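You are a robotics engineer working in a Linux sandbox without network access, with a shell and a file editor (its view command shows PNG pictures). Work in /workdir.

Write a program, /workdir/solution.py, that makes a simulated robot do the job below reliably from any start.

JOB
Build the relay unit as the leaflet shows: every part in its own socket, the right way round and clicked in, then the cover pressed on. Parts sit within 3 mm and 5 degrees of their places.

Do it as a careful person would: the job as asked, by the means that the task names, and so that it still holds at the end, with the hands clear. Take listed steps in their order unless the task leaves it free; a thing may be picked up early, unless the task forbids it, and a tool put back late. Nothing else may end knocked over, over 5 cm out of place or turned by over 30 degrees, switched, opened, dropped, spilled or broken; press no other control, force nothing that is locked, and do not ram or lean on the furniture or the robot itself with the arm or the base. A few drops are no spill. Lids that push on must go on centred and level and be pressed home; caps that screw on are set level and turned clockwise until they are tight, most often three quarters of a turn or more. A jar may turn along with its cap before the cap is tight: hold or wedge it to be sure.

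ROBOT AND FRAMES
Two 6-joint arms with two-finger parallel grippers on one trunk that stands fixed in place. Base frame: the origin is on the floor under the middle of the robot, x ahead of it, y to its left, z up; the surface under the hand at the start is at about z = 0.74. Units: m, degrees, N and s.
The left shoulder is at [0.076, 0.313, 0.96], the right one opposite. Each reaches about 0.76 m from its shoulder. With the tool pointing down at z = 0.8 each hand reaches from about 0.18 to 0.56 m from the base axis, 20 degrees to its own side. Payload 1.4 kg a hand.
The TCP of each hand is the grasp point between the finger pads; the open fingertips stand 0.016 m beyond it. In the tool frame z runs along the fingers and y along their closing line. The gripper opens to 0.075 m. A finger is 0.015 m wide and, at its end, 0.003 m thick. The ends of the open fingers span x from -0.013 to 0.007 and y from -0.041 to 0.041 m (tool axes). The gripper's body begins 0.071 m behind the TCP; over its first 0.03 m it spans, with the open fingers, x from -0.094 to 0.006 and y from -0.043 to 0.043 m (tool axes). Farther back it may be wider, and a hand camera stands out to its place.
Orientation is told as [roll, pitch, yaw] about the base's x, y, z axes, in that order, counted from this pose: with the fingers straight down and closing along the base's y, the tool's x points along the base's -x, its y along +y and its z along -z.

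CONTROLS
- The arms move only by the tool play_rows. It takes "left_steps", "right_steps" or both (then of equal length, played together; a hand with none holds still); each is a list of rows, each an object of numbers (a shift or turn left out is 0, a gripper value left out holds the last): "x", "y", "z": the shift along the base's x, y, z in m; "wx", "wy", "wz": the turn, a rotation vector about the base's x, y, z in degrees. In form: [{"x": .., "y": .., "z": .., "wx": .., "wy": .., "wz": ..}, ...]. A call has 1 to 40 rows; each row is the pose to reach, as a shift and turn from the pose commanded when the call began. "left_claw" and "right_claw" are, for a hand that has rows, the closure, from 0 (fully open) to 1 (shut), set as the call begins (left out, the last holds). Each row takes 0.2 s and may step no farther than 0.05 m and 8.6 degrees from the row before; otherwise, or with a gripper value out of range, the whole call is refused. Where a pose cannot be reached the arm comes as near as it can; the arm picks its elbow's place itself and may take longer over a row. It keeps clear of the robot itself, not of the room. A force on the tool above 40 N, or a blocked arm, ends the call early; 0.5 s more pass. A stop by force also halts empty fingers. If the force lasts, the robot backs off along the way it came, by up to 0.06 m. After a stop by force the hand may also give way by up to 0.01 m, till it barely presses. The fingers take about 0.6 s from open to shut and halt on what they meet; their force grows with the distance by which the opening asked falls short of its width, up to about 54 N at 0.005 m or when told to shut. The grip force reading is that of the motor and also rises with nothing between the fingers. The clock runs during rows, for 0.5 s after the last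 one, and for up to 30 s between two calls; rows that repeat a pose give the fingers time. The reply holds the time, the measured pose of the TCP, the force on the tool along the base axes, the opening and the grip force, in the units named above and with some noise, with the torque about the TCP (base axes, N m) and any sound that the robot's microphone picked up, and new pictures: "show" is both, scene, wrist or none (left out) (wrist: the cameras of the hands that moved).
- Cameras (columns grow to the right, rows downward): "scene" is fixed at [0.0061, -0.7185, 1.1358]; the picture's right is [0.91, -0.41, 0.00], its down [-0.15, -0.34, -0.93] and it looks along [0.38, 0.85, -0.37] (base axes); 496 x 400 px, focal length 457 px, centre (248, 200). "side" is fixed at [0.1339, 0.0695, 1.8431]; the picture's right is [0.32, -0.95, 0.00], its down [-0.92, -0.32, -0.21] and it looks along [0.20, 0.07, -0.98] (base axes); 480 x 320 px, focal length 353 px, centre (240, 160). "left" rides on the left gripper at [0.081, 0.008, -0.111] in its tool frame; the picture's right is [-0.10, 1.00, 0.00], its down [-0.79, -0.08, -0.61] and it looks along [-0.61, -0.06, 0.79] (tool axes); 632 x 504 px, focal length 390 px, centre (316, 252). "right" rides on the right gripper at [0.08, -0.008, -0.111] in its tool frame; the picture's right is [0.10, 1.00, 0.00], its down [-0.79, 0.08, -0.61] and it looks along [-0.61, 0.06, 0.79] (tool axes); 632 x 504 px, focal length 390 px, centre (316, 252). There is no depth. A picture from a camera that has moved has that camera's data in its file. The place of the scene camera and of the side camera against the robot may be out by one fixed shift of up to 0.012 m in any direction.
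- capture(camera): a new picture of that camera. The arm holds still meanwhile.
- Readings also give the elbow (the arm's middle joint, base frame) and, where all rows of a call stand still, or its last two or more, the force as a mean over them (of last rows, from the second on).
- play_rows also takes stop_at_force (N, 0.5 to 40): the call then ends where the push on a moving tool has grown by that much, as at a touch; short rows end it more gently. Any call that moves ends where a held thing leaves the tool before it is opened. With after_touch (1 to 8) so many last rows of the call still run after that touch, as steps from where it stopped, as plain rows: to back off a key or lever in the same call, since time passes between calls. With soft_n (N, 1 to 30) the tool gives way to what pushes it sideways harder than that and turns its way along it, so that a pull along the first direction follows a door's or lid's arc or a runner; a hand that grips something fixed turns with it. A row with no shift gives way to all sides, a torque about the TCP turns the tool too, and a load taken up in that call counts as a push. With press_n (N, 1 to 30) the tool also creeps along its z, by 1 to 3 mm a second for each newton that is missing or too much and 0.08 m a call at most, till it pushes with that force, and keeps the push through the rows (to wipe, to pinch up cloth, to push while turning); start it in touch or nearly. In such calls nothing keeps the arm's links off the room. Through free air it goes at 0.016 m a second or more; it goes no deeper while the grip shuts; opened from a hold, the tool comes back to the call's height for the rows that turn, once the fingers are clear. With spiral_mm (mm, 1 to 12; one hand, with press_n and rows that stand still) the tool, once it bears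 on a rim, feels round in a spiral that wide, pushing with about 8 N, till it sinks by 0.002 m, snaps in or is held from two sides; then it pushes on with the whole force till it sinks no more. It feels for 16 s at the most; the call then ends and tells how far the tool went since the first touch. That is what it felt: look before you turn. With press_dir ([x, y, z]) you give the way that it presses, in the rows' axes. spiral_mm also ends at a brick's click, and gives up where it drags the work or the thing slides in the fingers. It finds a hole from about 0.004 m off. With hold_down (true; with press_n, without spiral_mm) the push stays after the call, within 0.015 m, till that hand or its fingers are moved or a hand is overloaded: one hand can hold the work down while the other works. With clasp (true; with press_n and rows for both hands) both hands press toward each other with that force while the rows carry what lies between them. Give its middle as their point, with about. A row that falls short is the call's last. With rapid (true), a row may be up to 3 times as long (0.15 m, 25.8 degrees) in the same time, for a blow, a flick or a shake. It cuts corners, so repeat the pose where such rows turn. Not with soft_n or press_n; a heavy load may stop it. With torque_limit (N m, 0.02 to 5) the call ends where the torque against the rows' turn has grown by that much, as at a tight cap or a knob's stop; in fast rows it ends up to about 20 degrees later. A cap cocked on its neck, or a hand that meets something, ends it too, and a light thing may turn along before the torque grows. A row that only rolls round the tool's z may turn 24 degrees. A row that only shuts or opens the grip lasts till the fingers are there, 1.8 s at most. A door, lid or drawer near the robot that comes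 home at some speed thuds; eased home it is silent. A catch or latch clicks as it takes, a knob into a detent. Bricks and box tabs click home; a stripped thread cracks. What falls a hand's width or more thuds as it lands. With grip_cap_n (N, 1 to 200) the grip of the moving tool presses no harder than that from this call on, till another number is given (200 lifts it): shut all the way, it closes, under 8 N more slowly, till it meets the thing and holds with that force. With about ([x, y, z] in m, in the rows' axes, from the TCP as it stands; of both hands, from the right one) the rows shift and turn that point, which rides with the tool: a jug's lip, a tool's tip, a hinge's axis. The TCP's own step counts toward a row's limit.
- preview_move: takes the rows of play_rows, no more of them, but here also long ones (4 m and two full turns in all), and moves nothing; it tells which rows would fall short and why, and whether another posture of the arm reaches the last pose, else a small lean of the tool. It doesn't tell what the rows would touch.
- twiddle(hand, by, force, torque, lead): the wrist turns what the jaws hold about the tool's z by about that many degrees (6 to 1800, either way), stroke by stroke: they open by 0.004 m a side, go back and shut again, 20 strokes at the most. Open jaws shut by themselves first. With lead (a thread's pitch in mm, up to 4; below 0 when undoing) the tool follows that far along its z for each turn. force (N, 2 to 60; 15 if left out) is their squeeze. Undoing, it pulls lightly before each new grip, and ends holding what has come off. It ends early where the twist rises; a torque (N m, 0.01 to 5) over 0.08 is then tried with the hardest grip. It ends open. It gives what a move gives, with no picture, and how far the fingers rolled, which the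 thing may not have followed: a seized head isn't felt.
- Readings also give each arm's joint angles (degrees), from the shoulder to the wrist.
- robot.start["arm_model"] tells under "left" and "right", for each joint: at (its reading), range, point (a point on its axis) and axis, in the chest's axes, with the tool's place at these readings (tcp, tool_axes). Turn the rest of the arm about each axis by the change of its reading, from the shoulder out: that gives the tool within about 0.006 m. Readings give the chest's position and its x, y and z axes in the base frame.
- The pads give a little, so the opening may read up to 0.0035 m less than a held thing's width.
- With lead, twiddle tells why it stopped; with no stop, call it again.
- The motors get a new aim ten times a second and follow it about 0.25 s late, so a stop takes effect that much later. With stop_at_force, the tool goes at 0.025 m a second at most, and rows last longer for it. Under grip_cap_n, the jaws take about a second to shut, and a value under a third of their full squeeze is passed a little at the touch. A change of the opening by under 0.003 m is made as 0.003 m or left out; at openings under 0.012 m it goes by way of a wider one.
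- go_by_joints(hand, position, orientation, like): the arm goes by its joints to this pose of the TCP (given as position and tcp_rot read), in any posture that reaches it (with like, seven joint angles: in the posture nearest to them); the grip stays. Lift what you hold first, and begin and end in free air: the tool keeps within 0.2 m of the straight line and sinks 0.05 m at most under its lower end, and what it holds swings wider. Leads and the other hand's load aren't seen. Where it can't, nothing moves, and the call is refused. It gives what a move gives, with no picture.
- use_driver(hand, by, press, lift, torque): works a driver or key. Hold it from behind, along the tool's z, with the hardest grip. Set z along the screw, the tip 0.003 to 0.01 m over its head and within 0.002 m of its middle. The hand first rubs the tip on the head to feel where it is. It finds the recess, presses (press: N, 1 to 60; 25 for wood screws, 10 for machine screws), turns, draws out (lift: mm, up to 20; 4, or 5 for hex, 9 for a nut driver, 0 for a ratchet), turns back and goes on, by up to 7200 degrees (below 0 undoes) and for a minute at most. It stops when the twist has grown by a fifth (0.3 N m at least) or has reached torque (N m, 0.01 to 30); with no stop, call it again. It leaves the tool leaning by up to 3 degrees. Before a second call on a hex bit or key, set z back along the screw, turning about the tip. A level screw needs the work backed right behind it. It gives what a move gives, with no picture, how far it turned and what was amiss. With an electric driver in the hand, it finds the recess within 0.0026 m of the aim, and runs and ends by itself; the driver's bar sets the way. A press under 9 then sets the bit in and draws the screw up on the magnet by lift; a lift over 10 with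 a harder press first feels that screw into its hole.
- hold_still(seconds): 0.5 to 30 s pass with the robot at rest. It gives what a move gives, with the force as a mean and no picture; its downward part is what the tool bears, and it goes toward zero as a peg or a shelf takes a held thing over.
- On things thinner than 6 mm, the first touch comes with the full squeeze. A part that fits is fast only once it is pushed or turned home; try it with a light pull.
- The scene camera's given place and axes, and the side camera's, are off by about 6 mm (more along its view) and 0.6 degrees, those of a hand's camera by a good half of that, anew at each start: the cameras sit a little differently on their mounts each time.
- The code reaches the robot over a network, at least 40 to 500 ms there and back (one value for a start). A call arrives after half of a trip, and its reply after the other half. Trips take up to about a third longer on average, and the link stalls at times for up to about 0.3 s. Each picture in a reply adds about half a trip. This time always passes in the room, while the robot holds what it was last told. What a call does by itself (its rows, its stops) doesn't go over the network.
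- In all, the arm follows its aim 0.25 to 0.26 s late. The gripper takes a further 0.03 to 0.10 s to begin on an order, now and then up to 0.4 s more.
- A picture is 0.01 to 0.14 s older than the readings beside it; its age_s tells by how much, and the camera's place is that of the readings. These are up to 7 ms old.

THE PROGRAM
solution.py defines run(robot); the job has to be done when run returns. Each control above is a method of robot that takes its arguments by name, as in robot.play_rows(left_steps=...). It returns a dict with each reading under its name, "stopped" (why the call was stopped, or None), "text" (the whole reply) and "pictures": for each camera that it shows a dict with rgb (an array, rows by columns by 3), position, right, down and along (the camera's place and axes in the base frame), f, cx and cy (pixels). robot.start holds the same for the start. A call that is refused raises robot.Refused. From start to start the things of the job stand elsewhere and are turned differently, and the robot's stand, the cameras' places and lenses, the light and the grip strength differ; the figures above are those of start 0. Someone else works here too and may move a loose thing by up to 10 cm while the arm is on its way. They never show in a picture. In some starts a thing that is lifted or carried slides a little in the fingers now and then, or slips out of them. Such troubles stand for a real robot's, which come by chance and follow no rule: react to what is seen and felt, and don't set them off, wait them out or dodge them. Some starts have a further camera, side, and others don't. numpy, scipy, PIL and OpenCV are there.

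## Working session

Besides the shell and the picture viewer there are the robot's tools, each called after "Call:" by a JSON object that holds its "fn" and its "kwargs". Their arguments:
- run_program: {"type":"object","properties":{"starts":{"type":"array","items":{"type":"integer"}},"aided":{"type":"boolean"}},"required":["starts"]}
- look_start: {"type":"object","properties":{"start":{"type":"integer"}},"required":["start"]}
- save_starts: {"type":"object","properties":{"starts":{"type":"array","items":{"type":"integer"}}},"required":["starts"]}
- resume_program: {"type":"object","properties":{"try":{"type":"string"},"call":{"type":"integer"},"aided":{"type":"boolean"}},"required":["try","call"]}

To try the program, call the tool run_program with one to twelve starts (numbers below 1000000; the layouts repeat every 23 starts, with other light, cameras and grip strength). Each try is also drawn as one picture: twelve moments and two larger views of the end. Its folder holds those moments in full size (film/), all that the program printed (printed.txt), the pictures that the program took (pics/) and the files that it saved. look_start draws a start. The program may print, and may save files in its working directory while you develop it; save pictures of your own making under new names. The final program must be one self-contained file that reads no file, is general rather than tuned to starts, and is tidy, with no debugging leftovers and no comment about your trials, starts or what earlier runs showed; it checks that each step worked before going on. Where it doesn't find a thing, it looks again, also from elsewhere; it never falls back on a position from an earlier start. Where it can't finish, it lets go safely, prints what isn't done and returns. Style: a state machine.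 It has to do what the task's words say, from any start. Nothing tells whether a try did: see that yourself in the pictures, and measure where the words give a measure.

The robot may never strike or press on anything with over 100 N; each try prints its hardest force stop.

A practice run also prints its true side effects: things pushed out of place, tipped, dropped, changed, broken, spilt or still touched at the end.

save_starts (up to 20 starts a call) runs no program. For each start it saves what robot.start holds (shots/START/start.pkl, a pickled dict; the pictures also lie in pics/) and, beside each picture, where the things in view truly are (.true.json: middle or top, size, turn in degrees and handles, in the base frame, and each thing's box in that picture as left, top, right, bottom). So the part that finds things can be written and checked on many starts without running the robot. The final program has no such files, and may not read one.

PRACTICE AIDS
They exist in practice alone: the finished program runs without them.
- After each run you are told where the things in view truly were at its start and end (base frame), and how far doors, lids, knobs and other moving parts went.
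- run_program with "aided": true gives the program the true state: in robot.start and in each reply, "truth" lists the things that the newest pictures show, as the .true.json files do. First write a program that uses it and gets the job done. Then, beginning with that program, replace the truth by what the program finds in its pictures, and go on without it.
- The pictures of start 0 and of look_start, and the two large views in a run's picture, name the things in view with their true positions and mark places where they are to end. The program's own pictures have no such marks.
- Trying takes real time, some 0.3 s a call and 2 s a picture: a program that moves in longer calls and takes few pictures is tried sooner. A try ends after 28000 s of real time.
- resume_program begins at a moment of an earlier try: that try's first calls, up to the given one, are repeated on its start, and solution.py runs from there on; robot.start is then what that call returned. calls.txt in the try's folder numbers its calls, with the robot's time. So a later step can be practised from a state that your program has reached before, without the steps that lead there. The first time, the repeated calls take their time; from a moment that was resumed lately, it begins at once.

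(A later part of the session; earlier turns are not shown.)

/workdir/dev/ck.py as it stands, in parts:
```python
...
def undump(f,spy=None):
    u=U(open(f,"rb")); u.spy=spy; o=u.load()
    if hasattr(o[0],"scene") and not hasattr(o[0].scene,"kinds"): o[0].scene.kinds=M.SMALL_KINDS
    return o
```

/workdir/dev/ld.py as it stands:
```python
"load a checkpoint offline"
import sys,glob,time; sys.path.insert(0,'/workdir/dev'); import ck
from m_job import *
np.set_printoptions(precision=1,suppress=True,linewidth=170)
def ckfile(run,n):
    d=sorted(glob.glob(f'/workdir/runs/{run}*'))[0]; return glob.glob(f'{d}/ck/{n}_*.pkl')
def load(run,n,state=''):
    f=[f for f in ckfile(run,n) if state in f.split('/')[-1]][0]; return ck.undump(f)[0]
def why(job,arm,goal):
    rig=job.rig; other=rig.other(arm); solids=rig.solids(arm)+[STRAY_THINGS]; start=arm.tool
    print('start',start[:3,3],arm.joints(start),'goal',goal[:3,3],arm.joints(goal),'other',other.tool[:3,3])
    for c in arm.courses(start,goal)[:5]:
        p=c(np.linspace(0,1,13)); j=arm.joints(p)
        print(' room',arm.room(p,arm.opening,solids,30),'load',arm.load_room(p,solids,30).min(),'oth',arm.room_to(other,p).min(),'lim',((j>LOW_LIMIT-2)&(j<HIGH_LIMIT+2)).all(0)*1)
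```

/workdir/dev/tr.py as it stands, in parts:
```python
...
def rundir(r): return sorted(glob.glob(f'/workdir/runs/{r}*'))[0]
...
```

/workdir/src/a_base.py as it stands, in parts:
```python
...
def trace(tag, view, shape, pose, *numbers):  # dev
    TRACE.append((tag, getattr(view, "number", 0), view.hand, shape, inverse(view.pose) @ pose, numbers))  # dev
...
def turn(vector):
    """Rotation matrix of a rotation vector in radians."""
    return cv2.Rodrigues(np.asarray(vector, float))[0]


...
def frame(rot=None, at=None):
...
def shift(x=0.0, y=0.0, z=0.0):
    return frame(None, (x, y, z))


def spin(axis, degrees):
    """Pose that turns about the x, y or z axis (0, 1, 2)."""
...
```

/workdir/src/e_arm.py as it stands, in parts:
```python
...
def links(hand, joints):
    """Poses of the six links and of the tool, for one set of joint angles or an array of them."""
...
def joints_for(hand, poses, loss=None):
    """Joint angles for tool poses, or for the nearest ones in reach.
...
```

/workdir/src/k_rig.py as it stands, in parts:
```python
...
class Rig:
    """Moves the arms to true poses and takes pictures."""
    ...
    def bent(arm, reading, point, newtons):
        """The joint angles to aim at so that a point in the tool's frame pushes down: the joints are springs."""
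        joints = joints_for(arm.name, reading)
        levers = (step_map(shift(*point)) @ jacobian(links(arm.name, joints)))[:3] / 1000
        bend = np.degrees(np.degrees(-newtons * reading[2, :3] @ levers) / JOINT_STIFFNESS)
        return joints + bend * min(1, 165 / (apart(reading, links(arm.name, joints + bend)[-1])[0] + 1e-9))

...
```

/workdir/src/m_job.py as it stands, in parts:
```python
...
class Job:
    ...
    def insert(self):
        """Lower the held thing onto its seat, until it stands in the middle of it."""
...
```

```bash
cd /workdir; sed -n 160,222p src/c_models.py; sed -n 175,267p src/d_fit.py; grep -n "def blend" -A8 src/a_base.py; grep -n "def apart" -A5 src/a_base.py;  grep -n "def step_to" -A6 src/a_base.py; grep -n "def nudge" -A6 src/a_base.py
```

```text
    grips are the (axis, box) pairs across which it can be held, stands the numbers in RESTING of the ways in which it
    can be set down. depth is how high over its seat it stands on the rim, catch how high when it has found the way in.
    """

    def __init__(self, name, shape, solids, grips=(), colour=None, stands=(0,), depth=0.0, catch=0.0, symmetric=False):
        self.name, self.shape, self.solids, self.grips, self.colour = name, shape, solids, grips, colour
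        self.stands, self.depth, self.catch = stands, depth, catch
        self.twins = [np.eye(4), spin(2, 180)][:1 + symmetric]
        self.radius = np.linalg.norm(shape.high - shape.low) / 2
        self.small = self.radius < 30
        self.skin = np.concatenate([solid.skin(6 if self.small else 14) for solid in solids])

    def joined(self, other, place):
        """The kind of this thing with another one fitted to it."""
        shape = Shape().add(self.shape).add(other.shape, place).done()
        return Kind("unit", shape, self.solids + [solid.at(place) for solid in other.solids])


def tray_kind(name, width, pockets=(), ribs=()):
    solids = [box(width, 130.4, 0, 8)] + [box(10, 110, 8, 16, x) for x in ribs]
    solids += [box(*np.ptp(bore, axis=0) + 4, 8, 11.5, *(bore.min(0) + bore.max(0)) / 2) for bore in pockets]
    return Kind(name, tray_shape(width, pockets, ribs), solids)


def relay_kind(colour):
    whole, body = box(13.1, 29.3, 0, 32), box(13.1, 29.3, 7.35, 30.65)
    grips = [(0, body), (1, body), (2, box(12.4, 24, 0, 32, 0, -2))]
    return Kind(colour + " relay", relay_shape(colour), [whole], grips, colour, (0, 2, 3, 4, 5), 6.9, 7.0)


def fuse_kind(colour):
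    body = box(18.8, 4.8, 6.55, 18.9)
    grips = [(0, body), (1, body), (2, box(14.5, 3.4, 0, 18.9))]
    return Kind(colour + " fuse", fuse_shape(colour), [body, box(14.5, 0.8, 0, 6.55)], grips, colour, (2, 4), 6.4, 1.4, True)


def block_kind():
    body, plug = box(15.7, 13.7, 6.3, 18.7), box(15, 8, 0, 6.3, 0, 1)
    grips = [(0, body), (1, body), (2, box(15, 8, 0, 18.7, 0, 1))]
    return Kind("terminal block", block_shape(), [body, plug], grips, "green", range(6), 5.9, 0.3)


def sink_kind():
    body = box(32, 20, 4, 20)
    return Kind("heat sink", sink_shape(), [body, box(27.2, 4.2, 0, 4)], [(0, body), (1, body)], "fin", range(1, 6), 4.1, 0.0, True)


def radio_kind():
    can, sheet, pins = box(25, 20, 6.9, 15, -3.9), box(36, 22, 5, 6.9), box(27.8, 17.9, 0, 5)
    grips = [(0, can), (1, can), (0, sheet), (1, sheet), (1, box(15.85, 17.9, 0, 5, -4))]
    return Kind("radio module", radio_shape(), [can, sheet, pins], grips, "red", (0, 1), 8.0, 2.0)


def board_kind():
    handle = box(27.9, 23.9, 0, 23.9)
    solids = [box(184, 114, -1.9, 0), handle, box(33, 12, 0, 5.3, 0, -41), box(33, 23, 0, 6.2, 0, 39)]
    for x in COLUMNS:
        solids += [box(17.4, 33.2, 0, 8.1, x), box(19.5, 6.4, 0, 7.1, x, 39), box(20.1, 13, 0, 7.1, x, -41)]
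    return Kind("board", board_shape(), solids, [(0, handle), (1, handle)], depth=9.0)


PALM = palm_shape()
NEST = Kind("nest", nest_shape(), [box(239.8, 169.9, 0, 10), box(208.8, 138.7, 10, 19)]
        keep &= face_at(-2.5) < blocker
        kept = np.nonzero(keep)[0]
        twins = shape.edge_name[edge] * 400 + np.where(
            (shape.edge_to - shape.edge_from)[edge] @ (1, 0.37, 0.11) > 0, index, counts[edge] - 1 - index)
        kept = kept[np.unique(twins[kept], return_index=True)[1]]
        self.edge, self.share, self.count = edge[kept], share[kept], len(kept)
        self.pixels, self.normals = pixels[kept], normals[kept]
        self.points = shape.edge_from[self.edge] + self.share * (shape.edge_to - shape.edge_from)[self.edge]

    def match(self, reach):
        """Compare the drawn and the real colour steps across each edge point, at offsets of half a pixel."""
        half, wide = self.HALF, int(2 * reach)
        self.offsets = np.arange(-wide, wide + 1) * 0.5

        def across(image, origin, steps, lateral):
            spots = (self.pixels - origin + lateral * self.normals[:, ::-1] * (1, -1))[:, None]
            spots = spots + self.normals[:, None] * (np.arange(-steps, steps + 1) * 0.5)[:, None]
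            return sample(image, spots[..., 0], spots[..., 1])

        real = sum(across(self.view.smooth, 0, wide + half + 1, side) for side in (-0.7, 0.7)) / 2
        drawn = across(self.drawn, self.window[:2], half + 1, 0)
        open_ends = 255.1 - drawn[:, [0, -1], 3]
        lean = (open_ends[:, 1] / open_ends.sum(1))[:, None, None]
        ground = (1 - lean) * real[:, :2 * wide + 1] + lean * real[:, -2 * wide - 1:]
        real_step, drawn_step = real[:, 2:] - real[:, :-2], drawn[:, 2:] - drawn[:, :-2]
        colour, cover = drawn_step[..., :3], drawn_step[..., 3] / 255
        windows = sliding_window_view(real_step, 2 * half + 1, axis=1)
        common = np.einsum("ndct,ntc->nd", windows, colour * self.TAPER[:, None])
        common -= (np.einsum("ndct,nt->ndc", windows, cover * self.TAPER) * ground).sum(2)
        real_power = sliding_window_view((real_step ** 2).sum(2), 2 * half + 1, axis=1) @ self.TAPER
        drawn_power = ((colour ** 2).sum(2) @ self.TAPER)[:, None] + (cover ** 2 @ self.TAPER)[:, None] * (ground ** 2).sum(2)
        drawn_power -= 2 * np.einsum("ndc,nc->nd", ground, np.einsum("ntc,nt->nc", colour, cover * self.TAPER))
        drawn_power = np.maximum(drawn_power, 0)
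        balance = (4 * real_power * drawn_power / ((real_power + drawn_power) ** 2 + 1)) ** 0.15
        agreement = balance * common / np.sqrt((real_power + self.NOISE) * (drawn_power + self.NOISE))
        self.likeness = np.exp(6 * (agreement - 1))
        self.strength = drawn_power[:, wide] / (drawn_power[:, wide] + 4 * self.NOISE)

    def slopes(self, pose):
        """Offsets of the edge points at another pose, and their derivatives by a step of that pose."""
        local = inverse(self.view.pose) @ pose
        points = carry(local, self.points)
        offsets = ((self.view.flatten(points) - self.pixels) * self.normals).sum(1)
        pull = np.c_[self.normals, -(self.normals * points[:, :2]).sum(1) / points[:, 2]]
        pull = (pull * self.view.focal / points[:, 2:]) @ local[:3, :3]
        return offsets, np.c_[pull, np.cross(self.points, pull)]

    def pulls(self, offsets, spread):
        """For each edge point: how far off the matching edge lies, and how surely there is one."""
        gaps = self.offsets - offsets[:, None]
        near = np.exp(-0.5 * (gaps / spread) ** 2)
        weights = self.likeness * near
        mass = weights.sum(1) + 1e-12
        return (weights * gaps).sum(1) / mass, mass / (mass + self.FLOOR * 5 * spread)


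class Fit:
    """A fitted pose; info is its information matrix, quality the share of the expected edges that was found."""

    def __init__(self, pose, info, quality, sketches):
        self.pose, self.info, self.quality, self.sketches = pose, info, quality, sketches
        self.count = sum(sketch.count for sketch in sketches)


def fit_pose(shape, pose, views, reaches=(6, 3, 2), prior=None, trust=None, extras=(), blind=1):
    """Pose at which the shape's edges lie on the views' edges.

    Each reach is one pass that looks so many pixels across the edges; the first blind passes use the paints' own
    colours. prior is the pose expected beforehand, trust its information matrix.
    """
    prior = pose if prior is None else prior
    trust = stiffness(30, 20) if trust is None else trust
    info, quality, sketches = np.zeros((6, 6)), 0.0, []
    for number, reach in enumerate(reaches):
        times = math.ceil(reach / 6)
        reach /= times
        sketches = [Sketch(view.shrunk(times), shape, pose, reach, number >= blind, extras) for view in views]
        sketches = [sketch for sketch in sketches if sketch.count >= 8]
        if not sketches:
            return Fit(pose, np.zeros((6, 6)), 0.0, [])
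        for spread in np.geomspace(reach * 0.6, max(0.6, reach * 0.15), 9):
            info, push, found, wanted = np.zeros((6, 6)), np.zeros(6), 0.0, 1e-9
            for sketch in sketches:
                offsets, slopes = sketch.slopes(pose)
                gaps, sure = sketch.pulls(offsets, spread)
                weights = sure ** 2 / (0.3 + spread ** 2)
                info += (slopes.T * weights) @ slopes
                push += slopes.T @ (weights * gaps) * (1 + 0.25 / spread ** 2)
                found += sure @ sketch.strength
                wanted += sketch.strength.sum()
            pose = nudge(pose, np.linalg.solve(info + trust, push + trust @ step_to(pose, prior)))
            quality = found / wanted
    return Fit(pose, info, quality, sketches)
93:def blend(pose, goal, share):
94-    return nudge(pose, step_to(pose, goal) * share)
95-
96-
97-def step_map(pose):
98-    """Matrix that turns a step of the frame A into the same motion as a step of A @ pose."""
99-    back, (x, y, z) = pose[:3, :3].T, pose[:3, 3]
100-    out = np.zeros((6, 6))
101-    out[:3, :3] = out[3:, 3:] = back
87:def apart(pose, goal):
88-    """Distance and angle between two poses."""
89-    step = step_to(pose, goal)
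90-    return np.linalg.norm(step[:3]), math.degrees(np.linalg.norm(step[3:]))
91-
92-
81:def step_to(pose, goal):
82-    """The step that nudges pose to goal."""
83-    rest = inverse(pose) @ goal
84-    return np.r_[rest[:3, 3], turn_of(rest)]
85-
86-
87-def apart(pose, goal):
76:def nudge(pose, step):
77-    """The pose after a small step (shift, turn in radians) along and about its own axes."""
78-    return pose @ frame(turn(step[3:]), step[:3])
79-
80-
81-def step_to(pose, goal):
82-    """The step that nudges pose to goal."""
```

```bash
cd /workdir; cat dev/lg.py; cat > /tmp/a.py <<'E'
import sys; sys.path.insert(0,'/workdir/dev')
from ld import *
import tr
for run in ('047_start214','047_start211','047_start208'):
    L=ck.undump(tr.rundir(run)+'/trace.pkl')[1]
    job=load(run,0,'survey')
    def rd(r,name):
        roll,pitch,yaw=r[name+'_tcp_rot']; return shift(*1000*np.array(r[name+'_position']))@spin(2,yaw)@spin(1,pitch)@spin(0,roll)@spin(1,180)
    cmd={n:a.reading.copy() for n,a in job.arms.items()}; rows=[]; valid={n:True for n in cmd}
    for l in L:
        if l['call']!='play_rows': continue
        name='left' if 'left_steps' in l['kw'] else 'right'; s=l['kw'][name+'_steps'][-1]
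        cmd[name]=frame(turn(np.radians([s['wx'],s['wy'],s['wz']]))@cmd[name][:3,:3],cmd[name][:3,3]+1000*np.array([s['x'],s['y'],s['z']]))
        r=rd(l,name)
        if l.get('stopped'): cmd[name]=r; valid[name]=True
        elif 'out of reach' in str(l.get('text')): valid[name]=False
        elif valid[name] and l['tag'] in('insert','pick') and len(l['kw'][name+'_steps'])>6:
            arm=job.arms[name]; dj=joints_for(name,cmd[name])-joints_for(name,r)
            pred=links(name,Rig.bent(arm,r,TIP,1.0))[-1][:3,3]-r[:3,3]
            rows.append(np.r_[name=='left',cmd[name][:3,3]-r[:3,3],pred,dj])
    rows=np.array(rows)
    for h in (0,1):
        R=rows[rows[:,0]==h]; k=(R[:,1:4]*R[:,4:7]).sum()/(R[:,4:7]**2).sum()
        print(run,h,len(R),'mean off',R[:,1:4].mean(0),'sd',R[:,1:4].std(0),'N',round(k,2),'resid',(R[:,1:4]-k*R[:,4:7]).std(0),'dj',R[:,7:].mean(0),R[:,7:].std(0))
E
python /tmp/a.py
```

```text
"lg.py RUN a b : calls"
import sys,glob; sys.path.insert(0,'/workdir/dev'); import ck, numpy as np
T,L=ck.undump(sorted(glob.glob(f"/workdir/runs/{sys.argv[1]}*"))[0]+'/trace.pkl')
for l in L:
    if int(sys.argv[2])<=l['n']<=int(sys.argv[3]) and l['call']!='capture':
        h=[k for k in l['kw'] if k.endswith('steps')][0][:-6]; row,n=l['kw'][h+'_steps']
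        print(l['n'],l['tag'],h[0],n,np.round([row[k]*1000 for k in 'xyz'],1),l['kw'].get(h+'_claw',''),np.round(np.array(l[h+'_position'])*1000,1),l[h+'_tcp_rot'],l[h+'_contact_force'],l[h+'_opening'],
          [x[:160] for x in l['text'].split('\n') if x and not x.startswith(('clock','left_','right_','chest','left joints','right joints'))],{k:l[k] for k in l if 'sound' in k or 'hear' in k} or '')Traceback (most recent call last):
  File "/tmp/a.py", line 13, in <module>
    cmd[name]=frame(turn(np.radians([s['wx'],s['wy'],s['wz']]))@cmd[name][:3,:3],cmd[name][:3,3]+1000*np.array([s['x'],s['y'],s['z']]))
                                     ~^^^^^^
TypeError: 'int' object is not subscriptable
```

```bash
cd /workdir; sed -i "s/s=l\['kw'\]\[name+'_steps'\]\[-1\]/s,cnt=l['kw'][name+'_steps']/; s/len(l\['kw'\]\[name+'_steps'\])>6/cnt>6/" /tmp/a.py; python /tmp/a.py
```

```text
047_start214 0 67 mean off [-0.8 -0.3 -2.3] sd [0.8 0.8 2.2] N 0.52 resid [1.1 0.9 2.2] dj [ 0.1  0.2  0.2 -0.3 -0.2  0. ] [0.1 0.3 0.4 0.4 0.1 0.2]
047_start214 1 80 mean off [-0.2 -0.  -2.9] sd [1.  0.8 1.9] N 0.46 resid [1.4 0.8 2. ] dj [-0.   0.4 -0.  -0.2  0.1 -0.1] [0.1 0.3 0.3 0.4 0.1 0.2]
047_start211 0 68 mean off [ 0.3 -0.3 -1.8] sd [1.  1.1 1.9] N 0.26 resid [1.1 1.1 1.9] dj [-0.   0.3 -0.2 -0.1  0.  -0.1] [0.1 0.4 0.4 0.4 0.2 0.2]
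047_start211 1 69 mean off [ 0.2 -0.2 -2.2] sd [1.2 1.  2. ] N 0.34 resid [1.3 1.  2. ] dj [-0.   0.3 -0.1 -0.2  0.1 -0.1] [0.1 0.2 0.3 0.3 0.2 0.2]
047_start208 0 81 mean off [-0.2 -0.2 -2.6] sd [0.9 1.1 1.6] N 0.53 resid [1.1 1.2 1.7] dj [ 0.   0.3  0.1 -0.3 -0.1  0.1] [0.1 0.2 0.4 0.3 0.2 0.2]
047_start208 1 111 mean off [ 0.  -0.5 -2.2] sd [1.  0.8 2. ] N 0.43 resid [1.1 0.9 1.9] dj [-0.1  0.4 -0.3  0.   0.  -0. ] [0.1 0.3 0.4 0.3 0.1 0.2]
```

```bash
cd /workdir; python dev/lg.py 044_start229 1073 1083 | cut -c1-170;  python dev/lg.py 044_start226 1130 1137 | cut -c1-170; python dev/lg.py 048_start214 551 558 | cut -c1-170; python dev/lg.py 048_start214 658 664 | cut -c1-170; cat > /tmp/a.py <<'E'
import sys,glob; sys.path.insert(0,'/workdir/dev'); import ck, numpy as np
np.set_printoptions(precision=1,suppress=True)
for d in sorted(glob.glob('/workdir/runs/04[4-8]*')):
    T,L=ck.undump(d+'/trace.pkl'); P=[l for l in L if l['call']=='play_rows']; out=[]
    for a,b in zip(P,P[1:]):
        if b['tag']=='release':
            h='left' if 'left_steps' in b['kw'] else 'right'; s,c=b['kw'][h+'_steps']
            if s['z']>0.02 and s['z']<0.04 and c<9:
                mv=1000*(np.array(b[h+'_position'])-a[h+'_position']); out.append((round(mv[2]),round(np.hypot(*mv[:2]))))
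    print(d[-12:],out)
E
python /tmp/a.py | cut -c1-200
```

```text
1073 push r 6 [-22.1 -17.3 -36.3]  [521.5   5.2 789.4] [0.6, -29.3, 89.0] [-0.7, -1.1, 7.3] 0.0207 [] 
1075 push r 6 [-22.6 -18.1 -35.1]  [520.5   4.5 787.3] [0.6, -28.9, 89.0] [-0.2, 0.2, 16.8] 0.0207 [] 
1076 push r 5 [-19.  -14.2 -24.3]  [518.    3.4 784.7] [1.3, -28.3, 88.7] [-2.8, -0.8, 21.5] 0.0207 [] 
1077 push r 5 [-18.8 -13.8 -22. ]  [521.7   7.5 788.9] [0.7, -29.9, 89.2] [-3.4, -1.9, 3.0] 0.0207 ['stops so far: 1', 'stopped in row 5 (right hand): the arm was blocked
1078 push r 4 [ 0.  0. -0.]  [521.1   7.6 788.2] [0.7, -29.8, 89.2] [-2.0, -1.2, 1.7] 0.0207 ['stops so far: 1'] 
1079 push r 10 [-0.6 -0.1 21.3]  [513.2   1.8 796. ] [2.8, -28.1, 88.2] [1.1, 0.1, -1.4] 0.0207 ['stops so far: 1'] 
1081 set_down r 25 [-200.5   -0.4  -10.7]  [315.7   1.7 788.8] [0.1, -31.4, 58.7] [4.6, 2.8, -1.6] 0.0207 ['stops so far: 1'] 
1083 set_down r 7 [ -0.1   1.4 -18.8]  [314.5   3.5 770.9] [-0.1, -32.1, 59.0] [-0.8, -0.6, 0.3] 0.0207 ['stops so far: 1'] 
1131 push r 6 [-26.2 -25.6 -36.5]  [476.8  52.9 813.3] [-3.0, -31.1, 90.8] [2.8, 1.8, 14.4] 0.0449 ['heard: snap'] {'heard': 'snap'}
1132 push r 5 [-21.9 -19.7 -25.1]  [474.5  51.8 809.3] [-2.3, -31.0, 90.6] [0.5, -0.2, 20.8] 0.0449 [] 
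1133 push r 5 [-17.1 -16.2 -17.8]  [479.1  55.4 818. ] [-4.0, -32.4, 91.4] [-0.8, -0.4, 1.7] 0.0449 ['stops so far: 1', 'stopped in row 5 (right hand): the arm was blocke
1134 release r 4 [0. 0. 0.]  [479.1  55.4 817.9] [-4.0, -32.4, 91.5] [-2.5, -2.1, 2.5] 0.0449 ['stops so far: 1'] 
1135 release r 1 [0. 0. 0.] 0.31199999999999994 [479.9  54.9 818.7] [-4.1, -32.4, 91.4] [0.0, -1.3, -0.2] 0.0517 ['stops so far: 1'] 
1136 release r 6 [ 0.7 -1.  30.8]  [476.3  50.5 829. ] [-2.7, -31.0, 90.8] [0.0, 0.8, -2.2] 0.0517 ['stops so far: 1'] 
1137 finish l 2 [-1.  -0.5 -1.6]  [281.4 441.4 952.5] [-0.6, -5.6, 33.0] [1.1, 0.2, -0.6] 0.0306 ['stops so far: 1'] 
551 push l 11 [-18.4  15.7 -45.5]  [572.5 143.6 793.8] [0.7, 30.6, 88.7] [0.8, 0.4, 9.6] 0.0038 [] 
553 push l 6 [-20.8  16.5 -41.4]  [571.3 144.5 790.9] [0.8, 30.3, 88.8] [1.4, -0.9, 17.2] 0.0038 ['heard: snap'] {'heard': 'snap'}
554 release l 14 [ 36.8 -29.8  83.6]  [572.8 142.6 795.1] [0.3, 31.7, 88.7] [1.3, 0.3, 0.2] 0.0038 [] 
555 release l 1 [0. 0. 0.] 0.8333333333333334 [572.1 143.4 792.4] [0.4, 31.1, 88.7] [0.3, 0.3, 0.1] 0.013 [] 
556 release l 11 [ 0.9 -1.1 31.6]  [571.1 144.2 814.6] [1.1, 31.1, 89.1] [0.1, -0.2, -0.6] 0.013 [] 
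557 inspect l 15 [-291.4  281.8  133.8]  [282.  425.8 953.5] [-0.9, 2.2, 28.2] [1.6, 0.6, 0.6] 0.013 [] 
558 inspect r 21 [429.1 177.6 -97.6]  [ 709.5 -254.4  856. ] [-41.5, -1.8, 94.5] [-3.4, -1.1, 0.3] 0.0273 [] 
658 push l 11 [-21.9  18.2 -44.9]  [573.7  68.8 790.4] [-1.8, -45.6, -90.2] [-2.8, 0.6, 9.0] 0.0038 [] 
660 push l 11 [-24.4  18.8 -40.5]  [572.4  70.2 787.3] [-2.4, -45.3, -89.6] [0.7, 0.1, 17.8] 0.0038 ['heard: snap'] {'heard': 'snap'}
661 release l 15 [ 44.3 -36.3  83. ]  [574.   67.6 791.3] [-1.5, -46.4, -90.4] [-2.5, -0.3, 1.8] 0.0038 [] 
662 release l 1 [0. 0. 0.] 0.8333333333333334 [573.1  69.2 788.5] [-2.0, -45.8, -89.7] [-0.9, 0.1, 0.5] 0.0127 [] 
663 release l 12 [ 0.9 -0.9 31.3]  [572.5  69.6 813.2] [-2.4, -45.8, -89.4] [-0.2, -0.6, -0.3] 0.0127 [] 
664 inspect l 26 [-292.7  356.3  136.2]  [279.7 425.2 951.2] [-0.7, 2.2, 28.3] [3.6, 2.9, 1.3] 0.0127 [] 
044_start209 [(3, 1), (26, 1), (2, 1), (26, 2), (2, 1), (25, 2), (2, 1), (24, 1), (23, 3), (25, 3), (24, 2), (23, 2), (22, 3), (1, 1), (26, 2), (27, 0), (21, 3), (2, 1), (24, 3)]
044_start223 [(2, 1), (27, 1), (24, 2), (25, 2), (23, 2), (23, 2), (22, 2), (22, 1), (23, 3), (23, 2), (23, 3), (24, 2), (22, 2), (22, 2), (24, 1), (21, 2), (29, 2)]
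044_start224 [(2, 0), (29, 1), (23, 2), (22, 2), (26, 0), (24, 3), (22, 3), (22, 2), (3, 1), (25, 3), (23, 3), (24, 2), (23, 3), (23, 3)]
044_start225 [(2, 1), (28, 1), (21, 3), (24, 2), (2, 1), (24, 1), (25, 2), (22, 1), (25, 3), (22, 3), (24, 3), (23, 3), (25, 3), (24, 2), (3, 3), (27, 2), (24, 2), (23, 3), (27, 1)]
044_start226 [(3, 2), (27, 1), (22, 3), (23, 3), (25, 1), (24, 2), (22, 2), (23, 3), (24, 1), (24, 2), (23, 3), (25, 2), (24, 3), (24, 3), (24, 2), (23, 3), (10, 6)]
044_start227 [(2, 1), (29, 0), (2, 1), (28, 1), (26, 2), (3, 3), (25, 2), (24, 1), (23, 2), (25, 2), (23, 2), (24, 2), (22, 3), (4, 2), (27, 3), (3, 2), (25, 3), (3, 2), (26, 3), (26, 3), (3, 3), (26,
044_start228 [(2, 1), (26, 1), (22, 2), (22, 3), (25, 3), (2, 3), (25, 2), (24, 4), (24, 3), (23, 2), (25, 3), (23, 2), (24, 2), (23, 2), (23, 3), (28, 0)]
044_start229 [(3, 0), (30, 1), (22, 2), (23, 2), (23, 2), (24, 2), (23, 2), (22, 3), (22, 3), (23, 2), (22, 2), (23, 2), (23, 3), (23, 3), (23, 2), (31, 2)]
045_start209 []
046_start209 [(26, 2), (24, 2), (28, 1)]
047_start208 [(1, 1), (27, 1), (25, 3), (24, 2), (24, 2), (2, 2), (23, 2), (22, 2), (21, 3), (22, 2), (24, 3), (1, 1), (24, 3), (24, 3), (24, 3), (2, 2), (25, 2), (25, 2), (24, 1), (28, 1)]
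047_start210 [(2, 1), (26, 2), (1, 1), (27, 1), (26, 3), (2, 1), (24, 3), (23, 2), (23, 2), (24, 2), (23, 2), (24, 2), (22, 3), (3, 2), (26, 3), (3, 3), (25, 2), (22, 1), (25, 2), (24, 2), (23, 3), (2
047_start211 [(1, 1), (30, 2), (23, 2), (22, 3), (24, 2), (23, 2), (23, 1), (22, 2), (22, 2), (22, 3), (2, 1), (25, 2), (24, 2), (24, 3), (22, 2), (24, 2), (23, 2), (30, 2)]
047_start212 [(28, 1), (2, 1), (26, 1), (23, 2), (22, 2), (26, 2), (25, 1), (21, 3), (21, 3), (23, 2), (23, 2), (23, 3), (21, 3), (22, 3), (24, 2), (23, 3), (27, 1)]
047_start213 [(2, 1), (27, 1), (23, 2), (26, 2), (23, 3), (22, 3), (25, 2), (24, 3), (22, 3), (23, 2), (23, 3), (22, 2), (24, 3), (21, 2), (23, 2), (29, 1)]
047_start214 [(1, 1), (29, 2), (23, 2), (23, 2), (23, 1), (22, 2)]
047_start215 [(2, 0), (27, 3), (2, 1), (26, 1), (23, 2), (3, 3), (24, 4), (24, 3), (22, 4), (25, 3), (22, 3), (21, 4), (22, 3), (26, 2), (23, 2), (24, 3), (1, 1), (24, 2), (25, 2), (23, 2), (29, 2)]
047_start216 [(2, 1), (27, 1), (25, 3), (26, 1), (23, 2), (21, 1), (18, 3), (21, 7), (25, 3), (23, 3), (24, 2), (25, 2), (24, 2), (21, 3)]
047_start217 [(2, 1), (29, 2), (23, 2), (24, 2), (24, 1), (24, 3), (22, 3), (21, 3), (22, 3), (22, 3), (21, 4), (22, 3), (23, 1), (21, 4)]
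047_start218 [(2, 1), (26, 1), (24, 0), (24, 0), (23, 2)]
047_start219 [(28, 1), (3, 2), (26, 3), (2, 1), (24, 3), (2, 2), (24, 2), (23, 2), (24, 3), (24, 3), (23, 2), (22, 2), (2, 2), (26, 3), (3, 2), (26, 2), (22, 3), (22, 3), (2, 2), (25, 1), (23, 2), (28
047_start221 [(2, 1), (24, 2), (23, 2), (22, 2), (23, 2), (22, 2), (23, 2), (22, 4), (21, 2), (24, 3), (22, 2), (24, 2), (23, 2), (23, 2), (24, 2), (28, 2)]
048_start214 [(17, 11), (24, 2), (24, 2), (23, 2), (21, 3), (24, 2), (28, 1)]
```

```bash
cd /workdir; ls; wc -l src/*.py; cat src/k_rig.py
```

```text
dev
log.txt
old
pics
runs
shots
solution.py
src
start0
tools
view
   116 src/a_base.py
   151 src/b_shape.py
   245 src/c_models.py
   267 src/d_fit.py
   174 src/e_arm.py
   135 src/f_bench.py
   180 src/g_parts.py
   354 src/h_scene.py
   228 src/i_reach.py
   372 src/j_plan.py
   190 src/k_rig.py
   182 src/l_hand.py
   455 src/m_job.py
  3049 total
from j_plan import *

# ----------------------------------------------------------------------------- the robot's controls

STRAY_THINGS = box(3000, 3000, TABLE - 200, TABLE + 32)


class Trouble(Exception):
    """A move or a check did not go as it should."""


def camera_pose(picture):
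    along = unit(picture["along"])
    right = unit(np.cross(picture["down"], along))
    return frame(np.c_[right, np.cross(along, right), along], 1000 * np.array(picture["position"]))


def between(start, goal, mm, degrees=4.0, least=1):
    """Poses along the straight line to a goal, so far apart at most."""
    count = math.ceil(max(*np.divide(apart(start, goal), (mm, degrees)), least, 1))
    return [blend(start, goal, (i + 1) / count) for i in range(count)]


def paced(hand, aims):
    """The rows' poses from the first aim on; a stretched arm swings unless its elbow moves slowly and may settle."""
    elbows = joints_for(hand, np.array(aims))[:, 2]
    counts = np.abs(np.diff(elbows)) / np.interp(np.minimum(elbows[1:], elbows[:-1]), (28, 40, 55), (0.6, 1.2, 9))
    poses = sum((between(a, b, 48, 8.3, count) for a, b, count in zip(aims, aims[1:], counts)), [])
    return poses + aims[-1:] * (5 if elbows[-1] < 45 and len(poses) > 1 else 0)


class Rig:
    """Moves the arms to true poses and takes pictures."""

    def __init__(self, robot, scene):
        self.robot, self.scene = robot, scene
        self.arms = {name: Arm(name, scene.calibration) for name in SIDE}
        self.clicks = 0
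        self.note(robot.start)
        for arm in self.arms.values():
            arm.aim = arm.reading
            self.find_mount(arm, robot.start["pictures"][arm.name])

    def other(self, arm):
        return self.arms[OTHER[arm.name]]

    def note(self, reply):
        for name, arm in self.arms.items():
            roll, pitch, yaw = reply[name + "_tcp_rot"]
            turned = spin(2, yaw) @ spin(1, pitch) @ spin(0, roll) @ spin(1, 180)
            arm.reading = shift(*1000 * np.array(reply[name + "_position"])) @ turned
            arm.opening = 1000 * reply[name + "_opening"]
            arm.force = np.array(reply[name + "_contact_force"])
            if arm.held:
                arm.held.pose = arm.tool @ inverse(arm.grasp.pose)

    @staticmethod
    def find_mount(arm, picture):
        """Find where the camera truly sits, from its view of the open fingers."""
        nominal = inverse(camera_pose(picture)) @ arm.reading
        view = View(picture, np.eye(4))
        view.blockers = [(PALM, nominal)]
        fits = [fit_pose(fingers_shape(OPEN), nominal @ shift(x, y), [view], (14, 7, 3, 2), nominal, stiffness(3, 0.3), blind=0)
                for x, y in itertools.product((-3, 0, 3), repeat=2)]
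        arm.mount = max(fits, key=lambda fit: fit.quality).pose

    def look(self, arm):
        picture = self.robot.capture(camera=arm.name)["pictures"][arm.name]
        view = View(picture, None)
        view.hand, view.mount, view.joints = arm.name, arm.mount, joints_for(arm.name, arm.reading)
        view.blockers = [(fingers_shape(round(2 * arm.opening) / 2), arm.mount), (PALM, arm.mount)]
        self.scene.place_views([view])
        view.number = self.robot.n  # dev
        if balance(view):
            arm.gain = view.gain
        view.gain = arm.gain
        return view

    def play(self, arm, aims, **options):
        """Play rows through poses, given as readings; return why they ended early, if they did."""
        poses = paced(arm.name, [arm.aim, *aims])
        for some in (poses[first:first + 40] for first in range(0, len(poses), 40)):
            steps = [np.r_[(aim - arm.aim)[:3, 3] / 1000, np.degrees(turn_of(aim[:3, :3] @ arm.aim[:3, :3].T))] for aim in some]
            rows = [dict(zip(("x", "y", "z", "wx", "wy", "wz"), step.tolist())) for step in steps]
            try:
                reply = self.robot.play_rows(**{arm.name + "_steps": rows}, **options)
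            except self.robot.Refused as refusal:
                raise Trouble(f"a move was refused: {refusal}") from refusal
            self.note(reply)
            self.clicks += any(sound in reply["text"] for sound in ("snap", "click"))
            stopped = reply["stopped"] or ("out of reach" if "out of reach" in reply["text"] else None)
            arm.aim = arm.reading if stopped else some[-1]
            if stopped:
                return stopped
        return None

    def follow(self, arm, poses, learn=0.6):
        """Move through true poses; a share of what the arm falls short by is made up for in the next move."""
        aims = self.scene.calibration.readings_for(arm.name, poses)
        stopped = self.play(arm, aims + aims[-1:])
        if stopped:
            raise Trouble(f"the {arm.name} arm was stopped: {stopped}")
        arm.aim = blend(arm.aim, arm.reading, learn)

    def line(self, arm, goal, mm=12.0, learn=0.6):
        """Move straight to a pose, by so many mm a row."""
        self.follow(arm, between(arm.tool, goal, mm), learn)

    def approach(self, arm, goal, back):
        """Come to a pose slowly from behind it, so that the joints' friction leaves the same error each time."""
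        behind = moved(goal, 14 * back)
        self.follow(arm, between(arm.tool, behind, 12) + between(behind, goal, 3), 0.8)

    @staticmethod
    def bent(arm, reading, point, newtons):
        """The joint angles to aim at so that a point in the tool's frame pushes down: the joints are springs."""
        joints = joints_for(arm.name, reading)
        levers = (step_map(shift(*point)) @ jacobian(links(arm.name, joints)))[:3] / 1000
        bend = np.degrees(np.degrees(-newtons * reading[2, :3] @ levers) / JOINT_STIFFNESS)
        return joints + bend * min(1, 165 / (apart(reading, links(arm.name, joints + bend)[-1])[0] + 1e-9))

    def lean(self, arm, point, newtons):
        """Push down at a point where the hand bears on something; a push that is cut short goes on as it is felt."""
        point = carry(inverse(arm.tool), point)
        start, goal = joints_for(arm.name, arm.aim), self.bent(arm, arm.reading, point, newtons)
        distance, degrees = apart(arm.aim, links(arm.name, goal)[-1])
        count = math.ceil(max(distance / 14, degrees / 2.5, 2))
        shares = np.minimum(1, np.arange(1, count + 3) / count)[:, None]
        if self.play(arm, list(links(arm.name, start + shares * (goal - start))[-1])) == "out of reach":
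            arm.aim = links(arm.name, self.bent(arm, arm.reading, point, arm.force[2]))[-1]

    def rake(self, arm, start, pull, newtons):
        """Draw the fingertips from a pose along the bench while they push down, and make up for what they lag behind."""
        first, done, more = arm.tool, np.zeros(3), pull
        for _ in range(2):
            poses = [moved(start, done)] * 2 + between(moved(start, done), moved(start, done + more), 7)
            readings = self.scene.calibration.readings_for(arm.name, poses + poses[-1:])
            self.play(arm, [links(arm.name, self.bent(arm, reading, TIP, newtons))[-1] for reading in readings])
            lag = (pull + carry(first, TIP) - carry(arm.tool, TIP)) @ unit(pull)
            done, more = done + more, unit(pull) * np.clip(lag, 1, 25)
        self.lean(arm, carry(arm.tool, TIP), 0)

    def set_opening(self, arm, opening):
        arm.shut = opening == 0
        self.play(arm, [arm.aim], **{arm.name + "_claw": float(1 - opening / OPEN)})

    def route(self, arm, goal):
        """Poses along a free way to a goal, or None; an empty hand that might be in the way goes home first."""
        other, start, leaflet = self.other(arm), arm.tool, self.scene.fixtures.get("leaflet")
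        if not other.held and apart(other.tool, other.home)[0] > 30 and not np.allclose(goal, arm.home):
            self.travel(other, other.home)
        groups = [TRUNK, BENCH, self.scene.solids([arm.held, leaflet]), leaflet.solids() if leaflet else [], [STRAY_THINGS]]
        raised = [shift(z=height) @ pose for height in (40, 90) for pose in (start, goal)]
        middle = shift(270, SIDE[arm.name] * 180, TABLE + 200) @ spin(2, SIDE[arm.name] * -30) @ spin(1, 180)
        drawn_in = moved(start, 50 * UP + 110 * unit((shoulder(arm.name) - start[:3, 3]) * (1, 1, 0)))
        detours = [[], raised[:2], raised[2:], [middle], [drawn_in], [arm.home], [raised[0], arm.home, raised[1]]]
        detours += [[pose, arm.home] for pose in arm.roomy_poses(start, sum(groups, []))]
        rooms = [arm.room(np.array([start, goal, *stops]), arm.opening, sum(groups[:-1], []), 3.0) for stops in detours]
        detours = [stops for stops, room in zip(detours, rooms)
                   if room.min() == room[:2].min() and all(np.isfinite(arm.strain(stop, 0.5)) for stop in stops)]
        for (wanted, count), stops in itertools.product(((22, 5), (10, 5), (3, 4)), detours):
            poses = [start, *stops, goal]
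            ways = (arm.way(a, b, groups[:count], other, wanted) for a, b in zip(poses, poses[1:]))
            legs = list(itertools.takewhile(bool, ways))
            if len(legs) > len(stops):
                return sum(legs, [])
        return None

    def travel(self, arm, goal):
        poses = self.route(arm, goal)
        if poses is None:
            raise Trouble(f"the {arm.name} arm found no free way")
        self.follow(arm, poses)

    def view_of(self, point, distance, earlier=()):
        """Look at a point with the free hand that sees it best."""
        options = []
        for arm in (arm for arm in self.arms.values() if not arm.held):
            other = self.other(arm)
            solids = FURNITURE + self.scene.solids() + [solid.at(other.tool) for solid in BODY if other.held]
            poses, costs = arm.viewpoints(point, distance, solids, earlier)
            if other.held and len(poses):
                costs += tight(arm.room_to(other, poses), 55, 0.5)
            options += [(costs[i], arm, poses[i]) for i in np.argsort(costs)[:3] if np.isfinite(costs[i])]
        for _, arm, pose in sorted(options, key=lambda option: option[0]):
            poses = self.route(arm, pose)
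            if poses:
                self.follow(arm, poses)
                return self.look(arm)
        raise Trouble("no hand can see the spot")
```

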